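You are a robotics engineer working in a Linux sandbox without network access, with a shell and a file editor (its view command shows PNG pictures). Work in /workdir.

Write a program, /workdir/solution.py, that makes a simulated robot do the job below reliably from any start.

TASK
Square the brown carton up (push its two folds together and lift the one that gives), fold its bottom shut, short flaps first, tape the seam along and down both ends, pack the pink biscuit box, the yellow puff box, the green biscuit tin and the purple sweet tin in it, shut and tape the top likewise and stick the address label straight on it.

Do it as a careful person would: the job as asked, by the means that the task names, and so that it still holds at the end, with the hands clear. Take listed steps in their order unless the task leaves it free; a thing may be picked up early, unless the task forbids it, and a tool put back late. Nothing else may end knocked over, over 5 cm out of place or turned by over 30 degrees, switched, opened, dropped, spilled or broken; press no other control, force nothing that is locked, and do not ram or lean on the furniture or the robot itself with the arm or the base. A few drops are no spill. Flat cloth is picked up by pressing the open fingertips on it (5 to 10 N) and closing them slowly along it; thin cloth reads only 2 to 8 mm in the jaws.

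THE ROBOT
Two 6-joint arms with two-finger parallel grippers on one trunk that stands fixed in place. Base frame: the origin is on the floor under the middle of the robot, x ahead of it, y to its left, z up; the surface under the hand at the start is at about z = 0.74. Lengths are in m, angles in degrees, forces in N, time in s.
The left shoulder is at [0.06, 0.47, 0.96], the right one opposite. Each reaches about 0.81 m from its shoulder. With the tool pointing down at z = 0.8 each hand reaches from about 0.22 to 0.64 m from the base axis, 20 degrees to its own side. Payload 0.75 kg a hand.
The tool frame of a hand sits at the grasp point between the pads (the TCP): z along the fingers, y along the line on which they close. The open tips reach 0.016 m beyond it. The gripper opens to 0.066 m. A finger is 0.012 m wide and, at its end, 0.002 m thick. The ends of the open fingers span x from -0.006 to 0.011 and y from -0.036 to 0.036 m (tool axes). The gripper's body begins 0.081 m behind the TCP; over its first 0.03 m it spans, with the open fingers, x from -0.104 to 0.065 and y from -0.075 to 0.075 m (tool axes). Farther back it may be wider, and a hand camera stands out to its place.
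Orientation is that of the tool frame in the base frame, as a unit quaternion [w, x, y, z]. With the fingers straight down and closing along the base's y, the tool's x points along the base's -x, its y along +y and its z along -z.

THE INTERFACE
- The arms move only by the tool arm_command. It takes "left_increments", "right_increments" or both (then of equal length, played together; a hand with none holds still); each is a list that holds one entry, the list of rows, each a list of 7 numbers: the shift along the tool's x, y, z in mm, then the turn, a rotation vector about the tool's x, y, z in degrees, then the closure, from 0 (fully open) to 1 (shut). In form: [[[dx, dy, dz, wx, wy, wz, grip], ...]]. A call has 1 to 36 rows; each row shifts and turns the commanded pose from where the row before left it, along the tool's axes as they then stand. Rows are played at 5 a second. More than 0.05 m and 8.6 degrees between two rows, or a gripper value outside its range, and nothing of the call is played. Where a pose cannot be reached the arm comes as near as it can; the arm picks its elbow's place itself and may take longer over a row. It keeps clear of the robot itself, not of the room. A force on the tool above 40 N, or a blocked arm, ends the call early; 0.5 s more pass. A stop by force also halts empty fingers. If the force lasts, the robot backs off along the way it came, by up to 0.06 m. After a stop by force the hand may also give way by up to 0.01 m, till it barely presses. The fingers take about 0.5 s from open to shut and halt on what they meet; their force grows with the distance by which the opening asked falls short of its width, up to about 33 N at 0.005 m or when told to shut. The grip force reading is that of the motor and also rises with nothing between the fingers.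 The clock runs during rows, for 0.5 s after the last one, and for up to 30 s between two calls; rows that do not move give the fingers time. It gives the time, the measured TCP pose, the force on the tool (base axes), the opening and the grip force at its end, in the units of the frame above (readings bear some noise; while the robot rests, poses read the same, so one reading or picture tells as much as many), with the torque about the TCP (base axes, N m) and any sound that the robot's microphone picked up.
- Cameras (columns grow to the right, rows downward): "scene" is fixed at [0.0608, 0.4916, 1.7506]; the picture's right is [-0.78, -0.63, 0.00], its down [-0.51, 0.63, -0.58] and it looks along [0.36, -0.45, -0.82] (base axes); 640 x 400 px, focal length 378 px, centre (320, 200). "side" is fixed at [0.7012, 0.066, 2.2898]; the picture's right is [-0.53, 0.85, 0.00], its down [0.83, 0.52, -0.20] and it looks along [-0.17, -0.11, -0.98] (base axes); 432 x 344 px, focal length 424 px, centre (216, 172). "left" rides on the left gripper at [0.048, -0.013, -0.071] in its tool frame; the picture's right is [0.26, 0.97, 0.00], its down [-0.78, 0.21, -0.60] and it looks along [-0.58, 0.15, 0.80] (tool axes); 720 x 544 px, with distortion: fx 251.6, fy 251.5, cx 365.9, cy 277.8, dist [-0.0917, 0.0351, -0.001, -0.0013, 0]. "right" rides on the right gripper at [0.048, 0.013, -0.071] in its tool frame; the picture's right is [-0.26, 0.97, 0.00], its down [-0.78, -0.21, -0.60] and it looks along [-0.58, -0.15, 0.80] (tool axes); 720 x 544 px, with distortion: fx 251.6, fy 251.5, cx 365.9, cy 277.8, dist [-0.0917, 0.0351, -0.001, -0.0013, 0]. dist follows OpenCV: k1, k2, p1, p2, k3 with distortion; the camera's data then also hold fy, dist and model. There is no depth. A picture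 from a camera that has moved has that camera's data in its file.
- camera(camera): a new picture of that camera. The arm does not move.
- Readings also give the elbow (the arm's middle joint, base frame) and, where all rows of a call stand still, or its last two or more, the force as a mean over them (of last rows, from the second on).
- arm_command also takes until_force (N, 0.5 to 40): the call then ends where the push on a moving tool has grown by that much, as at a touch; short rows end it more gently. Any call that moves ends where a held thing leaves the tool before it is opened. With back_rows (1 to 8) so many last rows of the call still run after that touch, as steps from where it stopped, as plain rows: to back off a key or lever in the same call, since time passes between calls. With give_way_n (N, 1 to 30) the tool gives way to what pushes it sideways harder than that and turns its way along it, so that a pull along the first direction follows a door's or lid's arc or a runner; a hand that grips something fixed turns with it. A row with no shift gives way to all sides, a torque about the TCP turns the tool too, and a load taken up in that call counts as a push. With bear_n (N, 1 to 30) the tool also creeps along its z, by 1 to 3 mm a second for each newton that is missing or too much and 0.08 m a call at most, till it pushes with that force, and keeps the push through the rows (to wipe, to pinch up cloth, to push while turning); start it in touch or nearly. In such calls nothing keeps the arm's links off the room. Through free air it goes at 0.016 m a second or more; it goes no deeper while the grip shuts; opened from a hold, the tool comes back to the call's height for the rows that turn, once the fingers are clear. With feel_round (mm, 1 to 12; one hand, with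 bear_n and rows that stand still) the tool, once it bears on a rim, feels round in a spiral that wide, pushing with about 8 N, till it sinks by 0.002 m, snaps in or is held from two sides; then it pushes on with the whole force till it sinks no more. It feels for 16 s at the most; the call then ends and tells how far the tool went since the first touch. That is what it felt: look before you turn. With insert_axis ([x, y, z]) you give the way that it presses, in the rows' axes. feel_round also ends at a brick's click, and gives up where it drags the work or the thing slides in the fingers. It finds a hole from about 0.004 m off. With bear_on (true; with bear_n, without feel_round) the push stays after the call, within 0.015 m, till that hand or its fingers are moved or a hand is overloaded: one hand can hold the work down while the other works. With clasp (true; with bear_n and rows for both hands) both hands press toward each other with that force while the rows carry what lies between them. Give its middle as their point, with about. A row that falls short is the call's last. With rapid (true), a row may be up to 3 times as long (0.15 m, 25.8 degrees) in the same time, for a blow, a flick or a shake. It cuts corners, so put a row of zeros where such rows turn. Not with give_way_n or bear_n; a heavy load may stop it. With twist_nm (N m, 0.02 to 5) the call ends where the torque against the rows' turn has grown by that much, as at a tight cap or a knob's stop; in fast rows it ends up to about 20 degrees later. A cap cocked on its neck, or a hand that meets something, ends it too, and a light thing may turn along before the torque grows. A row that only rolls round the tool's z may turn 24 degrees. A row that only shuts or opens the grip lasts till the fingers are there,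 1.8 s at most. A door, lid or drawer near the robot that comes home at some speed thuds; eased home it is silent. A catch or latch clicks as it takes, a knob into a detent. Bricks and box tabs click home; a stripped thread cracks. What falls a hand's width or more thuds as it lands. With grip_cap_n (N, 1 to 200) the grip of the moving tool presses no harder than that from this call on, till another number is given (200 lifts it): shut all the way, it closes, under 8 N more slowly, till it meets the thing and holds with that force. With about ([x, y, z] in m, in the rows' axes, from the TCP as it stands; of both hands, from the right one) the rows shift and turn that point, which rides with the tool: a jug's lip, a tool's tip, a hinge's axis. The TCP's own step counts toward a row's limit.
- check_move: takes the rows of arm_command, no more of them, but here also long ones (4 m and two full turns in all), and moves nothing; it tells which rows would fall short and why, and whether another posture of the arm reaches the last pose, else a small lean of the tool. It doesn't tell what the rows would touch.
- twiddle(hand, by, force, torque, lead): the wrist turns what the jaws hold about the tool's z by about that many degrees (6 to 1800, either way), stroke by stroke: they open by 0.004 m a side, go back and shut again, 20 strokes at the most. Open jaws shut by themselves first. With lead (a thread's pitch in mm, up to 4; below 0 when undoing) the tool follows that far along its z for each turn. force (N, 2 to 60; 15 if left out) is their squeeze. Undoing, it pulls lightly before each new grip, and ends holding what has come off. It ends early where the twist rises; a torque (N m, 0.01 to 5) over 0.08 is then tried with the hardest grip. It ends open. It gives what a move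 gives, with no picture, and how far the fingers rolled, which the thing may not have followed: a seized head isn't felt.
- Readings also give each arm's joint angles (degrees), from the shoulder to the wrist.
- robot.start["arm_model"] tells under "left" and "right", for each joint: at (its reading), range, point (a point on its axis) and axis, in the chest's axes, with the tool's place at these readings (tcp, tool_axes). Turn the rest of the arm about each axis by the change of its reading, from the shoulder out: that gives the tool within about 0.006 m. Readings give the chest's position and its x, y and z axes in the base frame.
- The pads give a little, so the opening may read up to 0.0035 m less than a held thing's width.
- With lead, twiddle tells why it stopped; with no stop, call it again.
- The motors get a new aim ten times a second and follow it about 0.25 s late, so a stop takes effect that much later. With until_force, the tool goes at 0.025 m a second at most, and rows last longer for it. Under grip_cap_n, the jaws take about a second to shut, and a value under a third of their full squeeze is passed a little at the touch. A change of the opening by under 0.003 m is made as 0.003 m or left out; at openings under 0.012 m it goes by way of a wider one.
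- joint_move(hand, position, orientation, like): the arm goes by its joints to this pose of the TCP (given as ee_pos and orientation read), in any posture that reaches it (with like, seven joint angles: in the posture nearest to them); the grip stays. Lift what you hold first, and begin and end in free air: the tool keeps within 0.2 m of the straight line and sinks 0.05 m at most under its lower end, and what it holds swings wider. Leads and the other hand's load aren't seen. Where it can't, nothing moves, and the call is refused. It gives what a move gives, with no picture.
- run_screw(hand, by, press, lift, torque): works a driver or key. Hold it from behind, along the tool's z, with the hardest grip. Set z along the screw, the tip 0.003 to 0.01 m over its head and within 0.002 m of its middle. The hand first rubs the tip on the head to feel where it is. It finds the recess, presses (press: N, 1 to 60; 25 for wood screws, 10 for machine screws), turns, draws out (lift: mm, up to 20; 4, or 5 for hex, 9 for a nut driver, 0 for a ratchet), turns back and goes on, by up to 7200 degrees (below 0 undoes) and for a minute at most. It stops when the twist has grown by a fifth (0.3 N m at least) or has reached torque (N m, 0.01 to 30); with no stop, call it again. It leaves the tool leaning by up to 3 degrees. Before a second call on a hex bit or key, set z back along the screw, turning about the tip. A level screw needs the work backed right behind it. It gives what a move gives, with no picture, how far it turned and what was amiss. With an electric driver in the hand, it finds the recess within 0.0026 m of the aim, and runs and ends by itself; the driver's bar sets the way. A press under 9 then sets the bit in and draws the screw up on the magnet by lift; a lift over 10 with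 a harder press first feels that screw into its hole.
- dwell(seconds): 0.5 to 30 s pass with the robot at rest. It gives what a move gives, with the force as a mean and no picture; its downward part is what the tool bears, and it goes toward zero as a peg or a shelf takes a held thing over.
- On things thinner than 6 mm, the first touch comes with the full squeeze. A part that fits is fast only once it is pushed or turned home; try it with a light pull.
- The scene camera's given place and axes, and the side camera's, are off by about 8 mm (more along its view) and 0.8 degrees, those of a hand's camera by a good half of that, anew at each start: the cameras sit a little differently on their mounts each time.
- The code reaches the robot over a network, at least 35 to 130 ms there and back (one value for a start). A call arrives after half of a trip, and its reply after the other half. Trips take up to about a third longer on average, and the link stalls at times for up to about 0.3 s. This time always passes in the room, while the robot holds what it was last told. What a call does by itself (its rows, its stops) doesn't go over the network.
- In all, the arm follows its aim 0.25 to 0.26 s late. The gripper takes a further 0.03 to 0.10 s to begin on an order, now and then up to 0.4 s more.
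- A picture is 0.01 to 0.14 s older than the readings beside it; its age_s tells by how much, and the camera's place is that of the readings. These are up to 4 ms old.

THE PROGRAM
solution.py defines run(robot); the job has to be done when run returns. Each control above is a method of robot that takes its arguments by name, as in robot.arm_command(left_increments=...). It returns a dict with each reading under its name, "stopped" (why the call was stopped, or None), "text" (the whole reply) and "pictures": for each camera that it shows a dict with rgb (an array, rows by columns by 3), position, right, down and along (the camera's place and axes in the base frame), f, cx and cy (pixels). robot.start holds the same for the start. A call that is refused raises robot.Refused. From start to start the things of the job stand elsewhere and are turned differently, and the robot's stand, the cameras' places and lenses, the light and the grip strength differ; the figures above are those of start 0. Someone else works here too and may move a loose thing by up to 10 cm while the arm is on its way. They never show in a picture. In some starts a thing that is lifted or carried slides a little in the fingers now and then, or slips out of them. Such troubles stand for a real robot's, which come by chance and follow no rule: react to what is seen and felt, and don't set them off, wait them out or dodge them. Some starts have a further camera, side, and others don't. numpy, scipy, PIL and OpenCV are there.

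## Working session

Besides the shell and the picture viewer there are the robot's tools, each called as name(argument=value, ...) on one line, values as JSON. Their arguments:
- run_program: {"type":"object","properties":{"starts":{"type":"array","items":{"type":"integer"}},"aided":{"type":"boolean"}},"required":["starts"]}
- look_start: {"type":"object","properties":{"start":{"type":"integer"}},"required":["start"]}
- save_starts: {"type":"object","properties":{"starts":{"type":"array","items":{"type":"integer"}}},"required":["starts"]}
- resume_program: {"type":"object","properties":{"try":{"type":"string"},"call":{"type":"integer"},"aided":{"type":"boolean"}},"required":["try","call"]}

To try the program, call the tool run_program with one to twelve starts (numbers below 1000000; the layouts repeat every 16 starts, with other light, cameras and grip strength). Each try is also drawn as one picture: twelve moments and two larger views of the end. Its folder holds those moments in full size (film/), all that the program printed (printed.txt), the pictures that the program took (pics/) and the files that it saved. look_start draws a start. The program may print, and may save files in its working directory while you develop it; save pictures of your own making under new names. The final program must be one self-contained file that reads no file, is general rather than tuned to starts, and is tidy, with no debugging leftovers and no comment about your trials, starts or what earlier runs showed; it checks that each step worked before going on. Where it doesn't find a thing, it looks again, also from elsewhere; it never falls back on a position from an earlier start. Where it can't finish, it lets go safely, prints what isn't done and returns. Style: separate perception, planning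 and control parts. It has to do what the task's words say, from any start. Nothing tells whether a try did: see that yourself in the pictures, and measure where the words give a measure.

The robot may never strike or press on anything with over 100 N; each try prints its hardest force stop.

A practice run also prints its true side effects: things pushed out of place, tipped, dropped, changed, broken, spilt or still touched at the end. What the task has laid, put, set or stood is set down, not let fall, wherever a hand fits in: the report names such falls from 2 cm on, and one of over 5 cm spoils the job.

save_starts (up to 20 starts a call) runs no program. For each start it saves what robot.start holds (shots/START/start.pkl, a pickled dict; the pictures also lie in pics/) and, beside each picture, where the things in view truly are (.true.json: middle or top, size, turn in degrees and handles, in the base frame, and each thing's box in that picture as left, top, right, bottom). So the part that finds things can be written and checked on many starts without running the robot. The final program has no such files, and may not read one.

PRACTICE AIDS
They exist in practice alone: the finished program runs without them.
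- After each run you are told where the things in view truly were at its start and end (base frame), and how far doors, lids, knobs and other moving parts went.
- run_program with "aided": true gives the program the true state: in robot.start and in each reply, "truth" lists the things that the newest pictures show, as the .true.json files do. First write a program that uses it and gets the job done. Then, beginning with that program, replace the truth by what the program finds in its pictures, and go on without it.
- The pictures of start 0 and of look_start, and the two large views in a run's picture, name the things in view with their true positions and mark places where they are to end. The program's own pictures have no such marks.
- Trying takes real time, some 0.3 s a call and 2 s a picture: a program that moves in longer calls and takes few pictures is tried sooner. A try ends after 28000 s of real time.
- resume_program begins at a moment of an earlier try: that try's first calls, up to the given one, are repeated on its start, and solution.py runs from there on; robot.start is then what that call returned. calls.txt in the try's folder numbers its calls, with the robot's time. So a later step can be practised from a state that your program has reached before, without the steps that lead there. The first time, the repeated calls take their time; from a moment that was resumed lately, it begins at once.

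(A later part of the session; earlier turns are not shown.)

View /workdir/v/b.png

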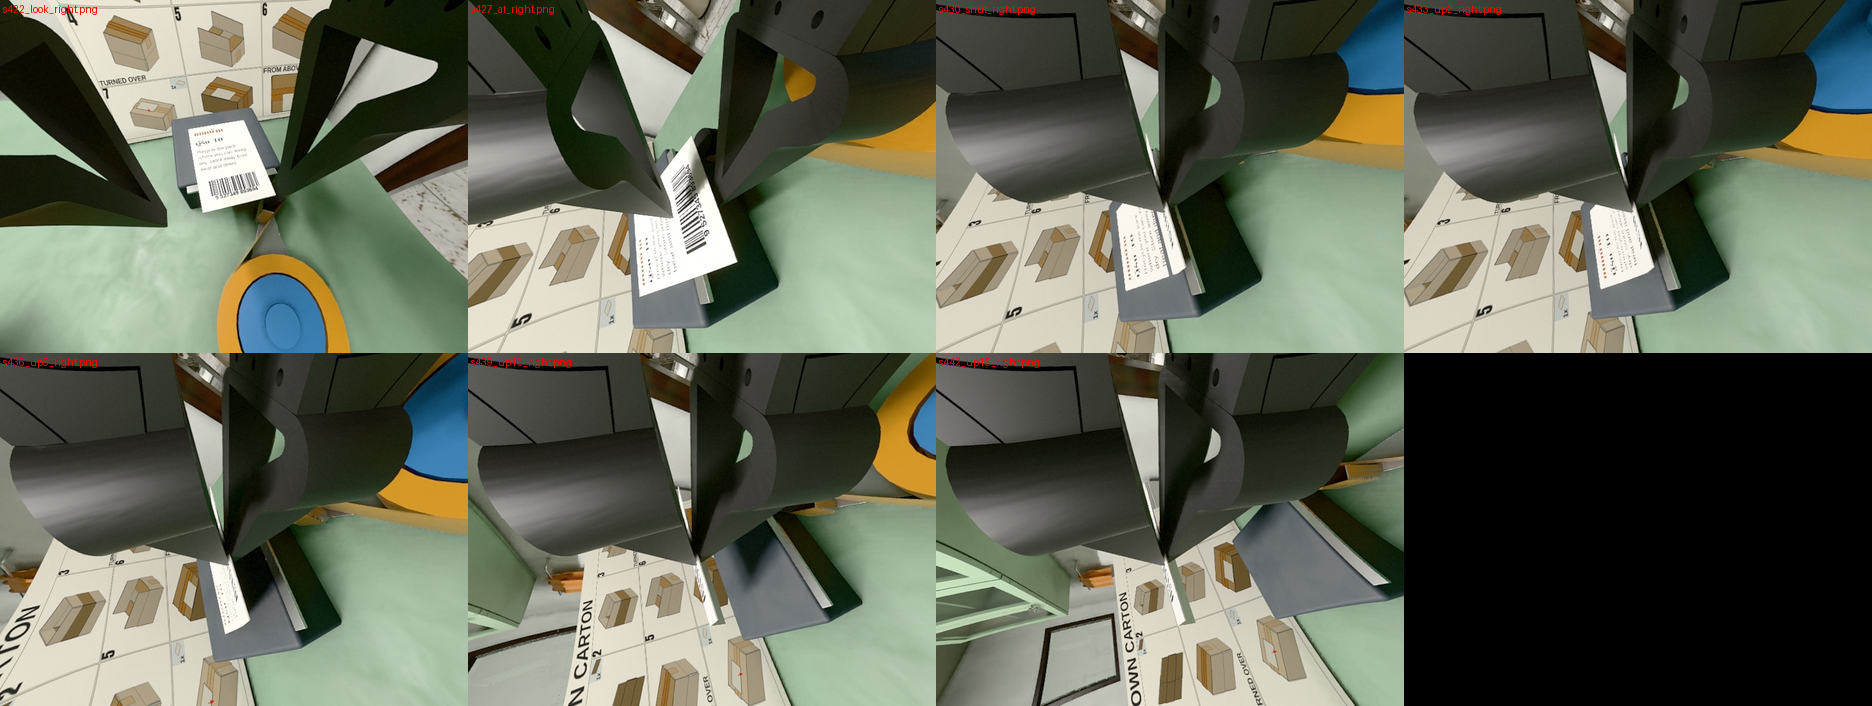

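View /workdir/v/a.png

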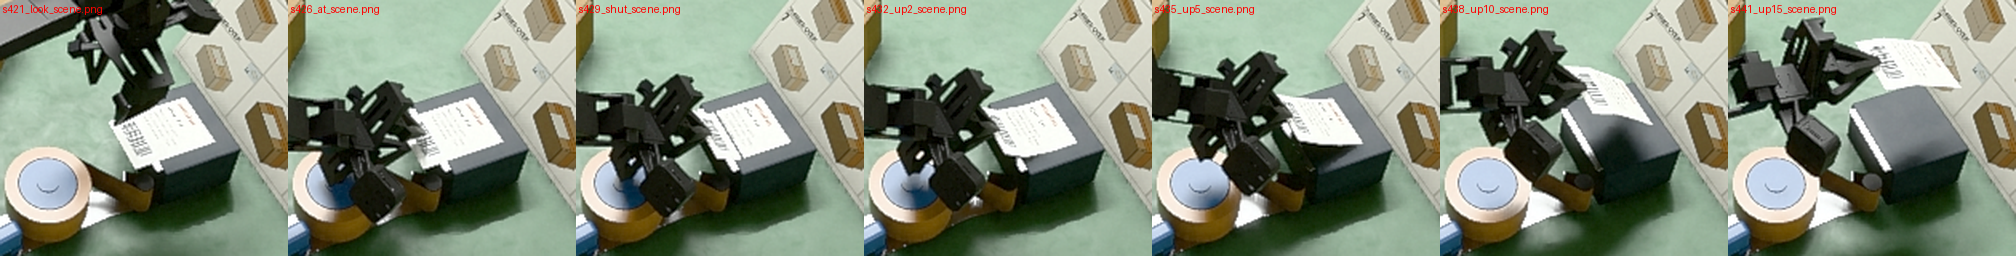

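```bash
cd /workdir/dev; ls -la; cat a_geom.py
```

```text
total 3620
drwxr-xr-x 2 agent agent    4096 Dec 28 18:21 .
drwxr-xr-x 9 agent agent    4096 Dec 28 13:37 ..
-rw-r--r-- 1 agent agent    5606 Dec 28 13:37 a_geom.py
-rw-r--r-- 1 agent agent    2592 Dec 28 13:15 base0.py
-rw-r--r-- 1 agent agent   11017 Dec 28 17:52 c_control.py
-rw-r--r-- 1 agent agent 3544281 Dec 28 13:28 cal.pkl
-rw-r--r-- 1 agent agent    1424 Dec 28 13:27 cal0.py
-rw-r--r-- 1 agent agent    3922 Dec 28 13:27 cal1.py
-rw-r--r-- 1 agent agent    2294 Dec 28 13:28 cal2.py
-rw-r--r-- 1 agent agent    1985 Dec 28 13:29 cal3.py
-rw-r--r-- 1 agent agent    3773 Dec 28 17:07 d_task.py
-rw-r--r-- 1 agent agent    1308 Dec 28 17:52 dry.py
-rw-r--r-- 1 agent agent    2112 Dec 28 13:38 dv.py
-rw-r--r-- 1 agent agent     795 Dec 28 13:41 e1.py
-rw-r--r-- 1 agent agent    3551 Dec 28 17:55 e10.py
-rw-r--r-- 1 agent agent    3375 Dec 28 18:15 e11.py
-rw-r--r-- 1 agent agent    1332 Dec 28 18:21 e12.py
-rw-r--r-- 1 agent agent    1409 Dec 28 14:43 e2.py
-rw-r--r-- 1 agent agent     914 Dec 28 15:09 e3.py
-rw-r--r-- 1 agent agent    2604 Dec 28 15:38 e4.py
-rw-r--r-- 1 agent agent    1331 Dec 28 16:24 e5.py
-rw-r--r-- 1 agent agent    2487 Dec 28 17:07 e6.py
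-rw-r--r-- 1 agent agent     865 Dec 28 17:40 e7.py
-rw-r--r-- 1 agent agent    2024 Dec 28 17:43 e8.py
-rw-r--r-- 1 agent agent    2862 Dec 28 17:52 e9.py
-rw-r--r-- 1 agent agent     906 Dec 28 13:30 fr.py
-rw-r--r-- 1 agent agent    1028 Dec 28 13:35 fr2.py
-rw-r--r-- 1 agent agent     583 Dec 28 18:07 gs.txt
-rw-r--r-- 1 agent agent    5247 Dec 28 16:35 harness.py
-rwxr-xr-x 1 agent agent     186 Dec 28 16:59 last
-rwxr-xr-x 1 agent agent     175 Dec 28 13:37 mk
-rw-r--r-- 1 agent agent    1248 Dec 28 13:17 mont.py
-rw-r--r-- 1 agent agent     545 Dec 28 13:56 stiff.py
-rw-r--r-- 1 agent agent    1572 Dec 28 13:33 t1.py
-rw-r--r-- 1 agent agent    1232 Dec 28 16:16 t2.py
-rw-r--r-- 1 agent agent     545 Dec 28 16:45 t3.py
import numpy as np
import cv2
from scipy.ndimage import map_coordinates
from scipy.optimize import least_squares
from scipy.spatial.transform import Rotation

# ======================================================================
# Geometry and kinematics
# ======================================================================

X, Y, Z = np.eye(3)
SIDE = {"left": 1, "right": -1}
TABLE = 0.74
JOINT_RANGE = np.array([[-175, 175], [-104, 70], [2, 178], [-175, 175], [-105, 126], [-175, 175]], float)
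UPPER_ARM, UPPER_ARM_BEND = np.hypot(0.3, 0.06), np.arctan2(0.06, 0.3)
FOREARM, HAND_LENGTH = 0.3, 0.2
TIP = 0.016


class Trouble(Exception):
    """A step of the job cannot be done or did not work."""


def unit(v):
    v = np.asarray(v, float)
    return v / np.linalg.norm(v)


def sind(deg):
    return np.sin(np.radians(deg))


def cosd(deg):
    return np.cos(np.radians(deg))


def wrap(deg, period=360.0):
    return (deg + period / 2) % period - period / 2


def heading(v):
    return np.degrees(np.arctan2(v[1], v[0]))


def rot_x(deg):
    c, s = cosd(deg), sind(deg)
    return np.array([[1, 0, 0], [0, c, -s], [0, s, c]])


def rot_y(deg):
    c, s = cosd(deg), sind(deg)
    return np.array([[c, 0, s], [0, 1, 0], [-s, 0, c]])


def rot_z(deg):
    c, s = cosd(deg), sind(deg)
    return np.array([[c, -s, 0], [s, c, 0], [0, 0, 1]])


def rot_vec(degrees):
    return cv2.Rodrigues(np.radians(np.asarray(degrees, float)))[0]


def turn_of(R):
    """Rotation vector of a matrix, in degrees."""
    return np.degrees(Rotation.from_matrix(R).as_rotvec())


def pose(p=(0, 0, 0), R=None):
    T = np.eye(4)
    T[:3, 3] = p
    if R is not None:
        T[:3, :3] = R
    return T


def flat_pose(x, y, yaw, z=TABLE):
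    return pose((x, y, z), rot_z(yaw))


def small_pose(v):
    """Pose from a shift in mm and a rotation vector in degrees."""
    return pose(np.asarray(v[:3]) / 1000, rot_vec(v[3:6]))


def inv(T):
    return pose(-T[:3, :3].T @ T[:3, 3], T[:3, :3].T)


def at(T, points):
    return np.asarray(points, float) @ T[:3, :3].T + T[:3, 3]


def shifted(T, d):
    return pose(T[:3, 3] + np.asarray(d, float), T[:3, :3])


def about(point, R):
    """The motion that turns by R about a point."""
    point = np.asarray(point, float)
    return pose(point - R @ point, R)


def blend(A, B, t):
    R = A[:3, :3] @ rot_vec(turn_of(A[:3, :3].T @ B[:3, :3]) * t)
    return pose(A[:3, 3] * (1 - t) + B[:3, 3] * t, R)


def square_up(R):
    u, _, v = np.linalg.svd(R)
    return u @ v


def tool(azimuth, tilt, roll=0.0):
    """Fingers leaning by tilt from straight down toward azimuth; at roll 0 the camera is on the low side."""
    return rot_z(azimuth) @ rot_y(180 - tilt) @ rot_z(roll)


def tip_pose(point, R):
    """The tool pose that has the middle of the fingertips at a point."""
    return pose(np.asarray(point, float) - TIP * R[:, 2], R)


def shoulder(hand):
    return np.array([0.06, 0.47 * SIDE[hand], 0.96])


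def arm_frames(hand, q):
    """Shoulder, elbow, wrist and TCP, and the frame after each joint."""
    s = SIDE[hand]
    R1 = rot_z(-s * q[0])
    R2 = R1 @ rot_y(q[1])
    R3 = R2 @ rot_y(q[2])
    R4 = R3 @ rot_z(-s * q[3])
    R5 = R4 @ rot_y(q[4])
    R6 = R5 @ rot_z(-s * q[5])
    elbow = shoulder(hand) + R2 @ (0.06, 0, 0.3)
    wrist = elbow + FOREARM * R3[:, 2]
    return (shoulder(hand), elbow, wrist, wrist + HAND_LENGTH * R6[:, 2]), (R1, R2, R3, R4, R5, R6)


def forward(hand, q):
    points, frames = arm_frames(hand, q)
    return pose(points[3], frames[5])


def inverse(hand, T, near=None):
    """Joint angles for a tool pose (the wrist posture closest to near), or None if it is too far."""
    s, R = SIDE[hand], T[:3, :3]
    w = T[:3, 3] - HAND_LENGTH * R[:, 2] - shoulder(hand)
    c = (w @ w - UPPER_ARM ** 2 - FOREARM ** 2) / (2 * UPPER_ARM * FOREARM)
    if abs(c) > 1:
        return None
    bend = np.arccos(c)
    lean = np.arctan2(np.hypot(w[0], w[1]), w[2]) - np.arctan2(FOREARM * np.sin(bend), UPPER_ARM + FOREARM * c)
    swing, lift, elbow = heading(w), np.degrees(lean - UPPER_ARM_BEND), np.degrees(bend + UPPER_ARM_BEND)
    M = (rot_z(swing) @ rot_y(lift + elbow)).T @ R
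    pitch = np.degrees(np.arccos(np.clip(M[2, 2], -1, 1)))
    found = [np.array([-s * swing, lift, elbow, -s * heading(k * M[:2, 2]), k * pitch,
                       -s * heading((-k * M[2, 0], k * M[2, 1]))]) for k in (1, -1)]
    return found[0] if near is None else min(found, key=lambda q: np.abs(q - near).sum())


def room_in_joints(q):
    """Degrees to the nearest joint limit; a nearly straight elbow counts as one."""
    if q is None:
        return -90.0
    return float(min(np.min(q - JOINT_RANGE[:, 0]), np.min(JOINT_RANGE[:, 1] - q), q[2] - 18))


def jacobian(hand, q):
    (p0, p1, p2, p3), R = arm_frames(hand, q)
    s = SIDE[hand]
    axes = np.array([-s * R[0][:, 2], R[1][:, 1], R[2][:, 1], -s * R[3][:, 2], R[4][:, 1], -s * R[5][:, 2]])
    return np.vstack([np.cross(axes, p3 - np.array([p0, p0, p1, p2, p2, p2])).T, axes.T])


def gravity_torques(hand, q, load):
    """Joint torques from the arm's weight and a load (mass, place in the tool frame)."""
    (p0, p1, p2, p3), R = arm_frames(hand, q)
    J = jacobian(hand, q)
    masses = [(0.8, (p0 + p1) / 2 + 0.05 * R[1][:, 2], 2), (0.7, (p1 + p2) / 2, 3),
              (0.75, p2 + R[5] @ (-0.01, 0, 0.09), 6), (load[0], p3 + R[5] @ load[1], 6)]
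    torques = np.zeros(6)
    for mass, centre, joints in masses:
        weight = -9.81 * mass * Z
        torques[:joints] += (J.T @ np.r_[weight, np.cross(centre - p3, weight)])[:joints]
    return torques
```

```bash
cd /workdir/dev; cat c_control.py
```

```text
# ======================================================================
# Control
# ======================================================================

ROW_TIME, ROW_SHIFT, ROW_TURN, CALL_ROWS = 0.2, 0.042, 7.0, 36
FULL_OPENING = 0.066
JOINT_GIVE = np.array([0.9, 0.14, 0.15, 0.55, 0.55, 1.0])     # degrees per N m
JOINT_PLAY = np.array([0.06, 0.27, 0.27, 0.1, 0.17, 0.12])    # degrees, from friction
PLAY_PER_TORQUE = np.array([0, 0.06, 0, 0, 0, 0])
NO_LOAD = (0.0, np.zeros(3))
OPEN, SHUT = 0.0, 1.0


def closure(opening):
    return float(np.clip(1 - opening / FULL_OPENING, 0, 1))


def camera_mount(hand):
    s = SIDE[hand]
    axes = [[0.256 * s, -0.776, -0.5763], [0.9666, 0.2063 * s, 0.152 * s], [0.001 * s, -0.596, 0.803]]
    return pose((0.048, -0.0133 * s, -0.0707), square_up(np.array(axes)))


class Arm:
    """One arm: its calibration, its last readings and the command that it holds."""

    def __init__(self, hand):
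        self.hand = hand
        self.offsets = np.zeros(6)
        self.mount = camera_mount(hand)
        self.read = None
        self.aim = None
        self.command = None
        self.synced = False
        self.lean = np.zeros(6)
        self.grip = OPEN
        self.load = NO_LOAD
        self.carries = False
        self.push = np.zeros(3)
        self.push_point = np.zeros(3)
        self.width = FULL_OPENING
        self.force = np.zeros(3)

    def take_readings(self, reply):
        joints = np.array(reply[self.hand + "_joint angles"], float)[[0, 1, 3, 4, 5, 6]]
        J = jacobian(self.hand, joints)[:3]
        miss = np.array(reply[self.hand + "_ee_pos"]) - forward(self.hand, joints)[:3, 3]
        self.read = joints + np.degrees(J.T @ np.linalg.solve(J @ J.T + 0.01 * np.eye(3), miss))
        self.width = reply[self.hand + "_width"]
        self.force = np.array(reply.get(self.hand + "_mean force") or reply[self.hand + "_wrist_force"], float)
        self.torque = np.array(reply[self.hand + "_ft_torque"], float)

    @property
    def joints(self):
        return self.read + self.offsets

    @property
    def pose(self):
        return forward(self.hand, self.joints)

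    @property
    def goal(self):
        return forward(self.hand, self.aim)

    def command_for(self, q, lean):
        """The pose to command so that the soft joints come to rest at q."""
        torques = gravity_torques(self.hand, q, self.load)
        play = JOINT_PLAY + PLAY_PER_TORQUE * np.abs(torques)
        lever = forward(self.hand, q)[:3, :3] @ self.push_point
        torques = torques - jacobian(self.hand, q).T @ np.r_[self.push, np.cross(lever, self.push)]
        return forward(self.hand, q - self.offsets - JOINT_GIVE * torques + play * lean)

    def joints_along(self, poses):
        q, path = self.aim, []
        for T in poses:
            q = inverse(self.hand, T, q)
            if room_in_joints(None if q is None else q - self.offsets) < 0:
                raise Trouble(f"the {self.hand} hand cannot reach {np.round(T[:3, 3], 3)}")
            path.append(q)
        return path


def row_between(A, B, grip):
    D = inv(A) @ B
    return [*(D[:3, 3] * 1000).tolist(), *turn_of(D[:3, :3]).tolist(), float(grip)]


def rows_needed(A, B, speed):
    """How many rows the step takes at a speed in m/s; turns are slowed in proportion."""
    step = min(ROW_SHIFT, speed * ROW_TIME)
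    turn = min(ROW_TURN, 1.5 + 250 * step)
    return max(np.linalg.norm(B[:3, 3] - A[:3, 3]) / step, np.linalg.norm(turn_of(A[:3, :3].T @ B[:3, :3])) / turn)


class Body:
    """Both arms and the link to the robot."""

    def __init__(self, robot):
        self.robot = robot
        self.arms = {hand: Arm(hand) for hand in SIDE}
        self.note(robot.start)

    def note(self, reply):
        self.reply = reply
        for arm in self.arms.values():
            arm.take_readings(reply)
        return reply

    def place(self, hand, T):
        """Go to a pose by a joint move, after which the commanded pose is known exactly."""
        arm = self.arms[hand]
        q = inverse(hand, T, arm.joints)
        lean = np.clip((q - arm.joints) / 0.3, -1, 1)
        command = arm.command_for(q, lean)
        x, y, z, w = Rotation.from_matrix(command[:3, :3]).as_quat()
        like = np.insert(q - arm.offsets, 2, 0.0)
        self.note(self.robot.joint_move(hand=hand, position=command[:3, 3].tolist(),
                                        orientation=[w, x, y, z], like=like.tolist()))
        arm.aim, arm.lean, arm.command, arm.synced = q, lean, command, True

    def resync(self, *hands):
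        """In free air, renew the commanded pose of hands that were stopped."""
        for hand in hands:
            if not self.arms[hand].synced:
                self.place(hand, self.arms[hand].goal)

    def play(self, paths, grips=None, **options):
        """Play joint paths, one entry a row. Returns why they were stopped, or None."""
        count = max(len(path) for path in paths.values())
        steps = {}
        for hand, path in paths.items():
            arm = self.arms[hand]
            grip = (grips or {}).get(hand, arm.grip)
            grip = [grip] * count if np.isscalar(grip) else list(grip) + [grip[-1]] * count
            q, lean, steps[hand] = arm.aim, arm.lean, []
            for i in range(count):
                ahead = path[min(i, len(path) - 1)]
                lean, q = np.clip(lean + (ahead - q) / 0.15, -1, 1), ahead
                steps[hand].append((q, lean, arm.command_for(q, lean), grip[i]))
        while any(steps.values()):
            steps = self.split_long_rows(steps)
            count = len(next(iter(steps.values())))
            size = int(np.ceil(count / np.ceil(count / CALL_ROWS)))
            stopped, done = self.send({hand: s[:size] for hand, s in steps.items()}, options)
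            if stopped and not self.only_card_gave_way(stopped):
                return stopped
            steps = {hand: s[done:] for hand, s in steps.items()}
        return None

    def only_card_gave_way(self, stopped):
        """A flap that folds away between the fingers is reported like a lost load."""
        return "left the tool" in stopped and not any(arm.carries for arm in self.arms.values())

    def split_long_rows(self, steps):
        before = {hand: (arm.aim, arm.lean, arm.command, arm.grip) for hand, arm in self.arms.items()}
        result = {hand: [] for hand in steps}
        for row in zip(*steps.values()):
            pairs = {hand: (before[hand], step) for hand, step in zip(steps, row)}
            parts = int(max(rows_needed(a[2], b[2], 1.0) for a, b in pairs.values()) / 1.17) + 1
            for hand, (a, b) in pairs.items():
                for t in np.arange(1, parts + 1) / parts:
                    result[hand].append((a[0] + (b[0] - a[0]) * t, b[1], blend(a[2], b[2], t), b[3]))
                before[hand] = b
        return result

    def send(self, steps, options):
        rows = {}
        for hand, part in steps.items():
            commands = [self.arms[hand].command] + [step[2] for step in part]
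            rows[hand + "_increments"] = [[row_between(A, step[2], step[3]) for A, step in zip(commands, part)]]
        reply = self.note(self.robot.arm_command(**rows, **options))
        stopped = reply["stopped"] or ("out of reach" if "out of reach" in reply["text"] else None)
        done = len(part)
        digits = stopped.split("row ")[1].split()[0].strip(":,;") if "row " in (stopped or "") else ""
        if digits.isdigit():
            done = int(np.clip(int(digits), 1, done))
        for hand, part in steps.items():
            arm = self.arms[hand]
            if stopped:
                self.follow_stop(arm, part, done - 1, stopped)
            else:
                arm.aim, arm.lean, arm.command, arm.grip = part[-1]
        return stopped, done

    def follow_stop(self, arm, part, row, why):
        """Work out where a stop has left the commanded pose."""
        measured = forward(arm.hand, arm.read)
        arm.grip, arm.lean = part[row][3], part[row][1]
        if "row's line" in why:
            line = [arm.command] + [step[2] for step in part]
            along = [blend(line[row], line[row + 1], t) for t in np.linspace(-2, 1, 61)]
            arm.command = min(along, key=lambda T: np.linalg.norm(T[:3, 3] - measured[:3, 3]))
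        else:
            arm.command = arm.command_for(arm.joints, 0) if "left the tool" in why else measured
        arm.aim, arm.synced = arm.joints, False

    def move(self, speed=0.2, grips=None, until_force=None, **waypoints):
        """Straight tool moves through waypoints; with both hands the waypoints are passed together."""
        waypoints = {hand: [w] if isinstance(w, np.ndarray) else list(w) for hand, w in waypoints.items()}
        last = {hand: self.arms[hand].goal for hand in waypoints}
        legs = [{hand: w[min(i, len(w) - 1)] for hand, w in waypoints.items()}
                for i in range(max(len(w) for w in waypoints.values()))]
        ends = [last] + legs
        lengths = [max(1e-6, *(rows_needed(a[h], b[h], speed) for h in a)) for a, b in zip(ends, legs)]
        lengths = [np.ceil(n) if n > 1.5 else n for n in lengths]
        marks = np.r_[0, np.cumsum(lengths)]
        poses = {hand: [] for hand in waypoints}
        for s in np.linspace(0, marks[-1], max(1, int(np.ceil(marks[-1] - 1e-3))) + 1)[1:]:
            i = min(len(legs) - 1, int(np.searchsorted(marks, s) - 1))
            for hand in poses:
                poses[hand].append(blend(ends[i][hand], legs[i][hand], (s - marks[i]) / lengths[i]))
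        paths = {hand: self.arms[hand].joints_along(p) for hand, p in poses.items()}
        return self.play(paths, grips, **({"until_force": until_force} if until_force else {}))

    def swing(self, grips=None, **targets):
        """Free moves that are straight in the joints."""
        ends = {hand: inverse(hand, T) if T.ndim == 2 else T for hand, T in targets.items()}
        if any(room_in_joints(q) < 0 for q in ends.values()):
            raise Trouble("a pose is out of reach")
        count = 1
        for hand, q in ends.items():
            start = self.arms[hand].aim
            poses = [forward(hand, start + (q - start) * t) for t in np.linspace(0, 1, 9)]
            count = max(count, int(8 * max(rows_needed(A, B, 1.0) for A, B in zip(poses, poses[1:]))) + 1)
        return self.play({hand: [self.arms[hand].aim + (q - self.arms[hand].aim) * (i + 1) / count for i in range(count)]
                          for hand, q in ends.items()}, grips)

    def press(self, **forces):
        """Set the force with which hands bear on what they touch in the next moves."""
        for hand, force in forces.items():
            self.arms[hand].push = np.zeros(3) + force

    def hold(self, rows=1, cap=None, **grips):
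        """Stand still and work the fingers."""
        return self.play({hand: [self.arms[hand].aim] * rows for hand in grips}, grips,
                         **({"grip_cap_n": cap} if cap else {}))
```

```bash
cd /workdir/dev; cat d_task.py; cat harness.py; cat e12.py; cat mk
```

```text
# ======================================================================
# Planning
# ======================================================================

CARD, FLAP, HALF_LENGTH, HALF_WIDTH, SHORT_DROP = 0.0035, 0.075, 0.11, 0.075, 0.004
ROLLER_RADIUS = 0.011
ROLLER = pose((0.140, -0.051, 0.001), np.c_[(-cosd(55), -sind(55), 0), (0, 0, 1), (cosd(145), sind(145), 0)])
GUN_GRASP = pose((-0.040, -0.018, 0.001), tool(0, 0, 180))
GUN_NOSE = np.array((0.14, -0.051, -0.029))
GUN_LOAD = (0.42, at(inv(GUN_GRASP), (0.02, 0, 0)))


def touch(point, R, contact=(0, 0, 0.017)):
    """The tool pose that has a point of the hand at a point."""
    return pose(np.asarray(point, float) - R @ contact, R)


def finger_touch(point, R, opening, side):
    """The tool pose that has the tip of the finger on one side at a point."""
    return touch(point, R, (0.0025, np.sign(R[:, 1] @ side) * (opening / 2 + 0.001), 0.017))


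def aim_tool(z, x):
    y = unit(np.cross(z, x))
    return np.c_[np.cross(y, unit(z)), y, unit(z)]


def within_reach(hand, T, reach=0.578):
    """The pose leant about the fingertips toward the shoulder as far as the arm needs."""
    tip = at(T, (0, 0, TIP))
    axis = unit(np.cross(-T[:3, 2], shoulder(hand) - tip))
    for lean in range(0, 60, 2):
        leant = about(tip, rot_vec(axis * lean)) @ T
        if np.linalg.norm(at(leant, (0, 0, -HAND_LENGTH)) - shoulder(hand)) < reach:
            break
    return leant


def on_flap(angle, radius, off=CARD):
    """How far inward and how far up from its hinge a point on a flap's outer face lies."""
    return radius * sind(angle) - off * cosd(angle), radius * cosd(angle) + off * sind(angle)


def over_short_wall(hand, inward, up):
    """Fingers open along the seam, the inner one at a place counted from the short flap's hinge."""
    s = SIDE[hand]
    return finger_touch((0.022, s * (HALF_LENGTH - inward), up - SHORT_DROP), tool(0, 15), FULL_OPENING, -s * Y)


def on_long_flap(hand, angle, radius=0.052, off=CARD):
    s = SIDE[hand]
    inward, up = on_flap(angle, radius, off)
    return touch((s * (HALF_WIDTH - inward), 0.002 * s, up), rot_y(12 * s) @ tool(-90 * s, 32, 90 - 90 * s))


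def astride_seam(up, along=0.045):
    return touch((0, along, up), tool(-90, 42), (0.008, 0, 0.017))


def beside_seam(up):
    return touch((0.058, 0.055, up), aim_tool((-0.55, -0.35, -0.76), -X))


def with_roller(across, along, up, pitch):
    """The hand's pose for a place of the gun's roller, in the frame of the carton's shut face."""
    return pose((across, along, up), rot_z(90) @ rot_y(pitch)) @ inv(ROLLER) @ GUN_GRASP


def gun_raising(lying):
    """Hand poses that stand the gun up while its nose stays on the table."""
    nose = at(lying, GUN_NOSE)
    upright = pose(nose, rot_z(heading(lying[:3, 0]) / 2 + 145)) @ inv(ROLLER)
    poses = []
    for t in np.linspace(0.06, 1, 13):
        R = blend(lying, upright, t)[:3, :3]
        poses.append(touch(nose + Z * 0.013 * np.sqrt(max(0, 1 - R[2, 2] ** 2)), R, GUN_NOSE) @ GUN_GRASP)
    return poses


def on_end_wall(hand, height, rise, roll, swing=0.0, off=0.0):
    """Shut fingertips on an end wall, the hand rising from them at an angle and rolled about the wall's normal."""
    s = SIDE[hand]
    R = rot_z(swing) @ rot_x(s * rise) @ rot_y(roll) @ tool(-90 * s, 90)
    return touch((0, s * (HALF_LENGTH + CARD + off + 0.002), height), R, (0.0025, 0, 0.017))


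def inside_long_flap(hand, angle, radius=0.055):
    """Shut fingertips on the inner face of a long flap that leans outward by an angle; the right hand has the far one."""
    s = SIDE[hand]
    inward, up = on_flap(-angle, radius, -0.003)
    return touch((-s * (HALF_WIDTH - inward), 0.002 * s, up), rot_y(-10 * (hand == "right")) @ tool(-90 * s, 35, 0))


# ---- development harness (not part of the final program)
import pickle, os, sys, time, traceback, json
np.set_printoptions(precision=3, suppress=True, linewidth=220)
LOG = open('log.txt', 'w')
def log(*a): print(*a, file=LOG, flush=True)
class Tap:
    def __init__(s, robot): s.r = robot; s.start = robot.start; s.Refused = robot.Refused; s.n = 0; s.truth = {}; s.clock = robot.start.get('clock', 0); s.see(robot.start)
    def see(s, r):
        s.clock = r.get('clock', s.clock)
        for t in r.get('truth') or []: s.truth[t['name']] = dict(t, at=s.clock)
    def __getattr__(s, name):
        def f(**k):
            r = getattr(s.r, name)(**k); s.n += 1; s.see(r)
            extra = [l for l in r['text'].split('\n') if not l.startswith(('left_', 'right_', 'chest', 'clock', 'right joints', 'left joints', 'stops so far', 'taken'))]
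            if extra: log('   !', s.n, r.get('clock'), ' | '.join(extra)[:330])
            return r
        return f
def tstate(tap):
    T = tap.truth; c = T.get('brown carton', {}); s = f"carton {c.get('centre')} yaw {c.get('yaw')} tilt {c.get('tilt')} "
    for n, t in sorted(T.items()):
        if 'now' in t: s += ''.join(w[0] for w in n.split()[2:]) + ('=' if t['at'] >= tap.clock - 0.01 else '~') + f"{t['now']:.0f} "
    return s
def snap(b, tag, cams=('scene',)):
    for c in cams:
        r = b.robot.camera(camera=c); p = r['pictures'][c]
        cv2.imwrite(f's{b.robot.n:03d}_{tag}_{c}.png', p['rgb'][:, :, ::-1])
        pickle.dump((p, {h: (a.read, a.offsets, a.mount, a.width) for h, a in b.arms.items()}, b.robot.truth), open(f's{b.robot.n:03d}_{tag}_{c}.pkl', 'wb'))
    log(b.robot.n, tag, tstate(b.robot))
def status(b, tag='', hands=SIDE):
    for h in hands:
        a = b.arms[h]; log(b.robot.n, tag, h[0], 'p', a.pose[:3, 3], 'err', ((a.pose - a.goal)[:3, 3] * 1000).round(1), 'F', a.force.round(1), 'M', a.torque, 'w', a.width)
def save(b, tag, **extra):
    pickle.dump((b.robot.n, {h: a.__dict__ for h, a in b.arms.items()}, b.robot.truth, extra), open(f'state_{tag}.pkl', 'wb')); log('== saved', tag, 'call', b.robot.n)
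def restore(b, path):
    n, arms, truth, extra = pickle.load(open(path, 'rb')); b.robot.n = n; b.robot.truth = {**truth, **b.robot.truth}
    for h in arms: b.arms[h].__dict__.update(arms[h])
    return extra
CAL = {2: {'left': ([1.36, .45, -.21, -4.33, .06, -2.65], [2.86, 2.88, 3.28, -.21, .06, .06]), 'right': ([-.95, .35, -.5, 1.15, 1.65, -.18], [-2.67, 3.84, 7.05, .62, 0, .02])}}
def known(b, st=2):
    for h, a in b.arms.items(): a.offsets = np.array(CAL[st][h][0]); a.mount = camera_mount(h) @ small_pose(CAL[st][h][1])
REC=[]
def run(robot):
    b = Body(Tap(robot)); send = b.send
    def spy(steps, options):
        r = send(steps, options)
        for h, a in b.arms.items():
            if a.command is not None: REC.append((b.robot.n, h, r, a.command.copy(), a.read.copy(), a.force.copy(), a.torque.copy(), a.aim.copy(), a.offsets.copy(), a.lean.copy()))
        return r
    b.send = spy
    try: experiment(b)
    except Exception: log(traceback.format_exc()); print('EXC')
    pickle.dump(REC, open('rec.pkl', 'wb'))
def cp(point,R,c): return pose(np.asarray(point)-R@np.asarray(c),R)
def resync(b,hands=SIDE):
    for h in hands:
        a=b.arms[h]; a.aim=a.joints; a.lean=np.zeros(6); a.command=a.command_for(a.aim,a.lean)
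def ang(b,n): return b.robot.truth['brown carton '+n]['now']
def ctr(b,n=''): return np.array(b.robot.truth[('brown carton '+n).strip()]['centre'])
def goto(b,hand,T,near=None,grip=None):
    q=inverse(hand,T,b.arms[hand].aim if near is None else np.array(near,float)); log('goto',hand,q)
    return b.swing(grips={hand:grip} if grip is not None else None,**{hand:q})
def eye(b,hand,target,dist,R):
    m=b.arms[hand].mount; d=unit((-0.12,0,1))
    return pose(np.asarray(target)-R@(m[:3,3]+dist*d),R)
def begin(b):
    known(b)
    for h,a in b.arms.items(): b.place(h,pose((0.33,0.33*SIDE[h],0.98),tool(0,0)))
def gun_true(b):
    t=b.robot.truth['blue tape gun']; return pose(t['centre'],rot_z(t['yaw']))
_ROLLER=pose((0.140,-0.051,0.001),np.c_[(-cosd(55),-sind(55),0),(0,0,1),(cosd(145),sind(145),0)])
def _gun_at(H,p,travel,pitch=0): return pose(p,rot_z(travel)@rot_y(pitch))@inv(H@ROLLER)
def with_x(az,tilt,want):
    return max((tool(az,tilt,r) for r in (0,90,-90,180)),key=lambda R:R[:,0]@np.array(want,float))
def hinge(b,name):
    """frame of a flap: origin on hinge, x inward, y along hinge, z up"""
    t=b.robot.truth['brown carton '+name]; y=unit(np.array(t['axis'])*[1,1,0]); return pose(t['pivot'],np.c_[np.cross(y,Z),y,Z])
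def onflap(F,a,r,v=0,off=0.0035): return at(F,(r*sind(a)-off*cosd(a),v,r*cosd(a)+off*sind(a)))
def _aim_tool(z,x):
    z=unit(z); y=unit(np.cross(z,x)); return np.c_[np.cross(y,z),y,z]
def carton_true(b,top):
    c=(ctr(b)+ctr(b,'back wall'))/2; return flat_pose(c[0],c[1],b.robot.truth['brown carton']['yaw']+90,top)
def gs(b,tag,cams=('scene',)):
    R=b.arms['right']; snap(b,tag,cams); status(b,tag)
    t=b.robot.truth['blue tape gun']; G=inv(b.S)@R.pose@inv(GUN_GRASP)@ROLLER; log('    gun-model',((gun_true(b)-R.pose@inv(GUN_GRASP))[:3,3]*1000).round(1), t['tilt'], 'roller S', G[:3,3], 'pitch', round(-np.degrees(np.arcsin(G[2,0])),1), R.joints.round())
def look_at(b,hand,target,azimuth,down,dist):
    m=b.arms[hand].mount; R=tool(azimuth,90-down-30); d=R@m[:3,2]
    return pose(np.asarray(target)-d*dist-R@m[:3,3],R)
def lab(b,tag,cams=('scene','right')):
    snap(b,tag,cams); status(b,tag,['right']); t=b.robot.truth['address label']; log('   ',{k:v for k,v in t.items() if k not in('name','box')})
def pinch(along,up,p,across=0): return touch((along,across,up),tool(0,90-p,90),(0.0025,0,0.017))
def experiment(b):
    S=restore(b,'../072_start2/state_taped.pkl')['S']; L,R=b.arms['left'],b.arms['right']; b.S=S
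    t=b.robot.truth['address label']; A=flat_pose(t['centre'][0],t['centre'][1],t['yaw']+90,0.815)
    goto(b,'left',pose((0.33,0.3,1.0),tool(0,0)),near=(30,0,100,0,60,0))
    goto(b,'right',look_at(b,'right',at(A,(-0.02,0,0)),0,65,0.18),near=(0,0,100,0,60,0)); lab(b,'look')
    goto(b,'right',A@pinch(-0.09,0.06,35),grip=closure(0.026)); b.move(0.08,right=[A@pinch(-0.075,0,35)]); b.move(0.04,right=A@pinch(-0.042,0,35)); lab(b,'at'); save(b,'at',S=S,A=A)
    b.hold(4,right=SHUT); lab(b,'shut')
    b.move(0.03,right=A@pinch(-0.04,0.02,35)); lab(b,'up2')
    b.move(0.03,right=A@pinch(-0.035,0.05,35)); lab(b,'up5')
    b.move(0.05,right=A@pinch(-0.035,0.10,25)); lab(b,'up10')
    b.move(0.05,right=A@pinch(-0.035,0.15,10)); lab(b,'up15'); save(b,'label',S=S,A=A)
#!/bin/bash
cd /workdir/dev; cat a_geom.py $(ls b_*.py 2>/dev/null) c_control.py $(ls d_*.py 2>/dev/null) harness.py $1 > ../solution.py; python3 -m py_compile ../solution.py
```

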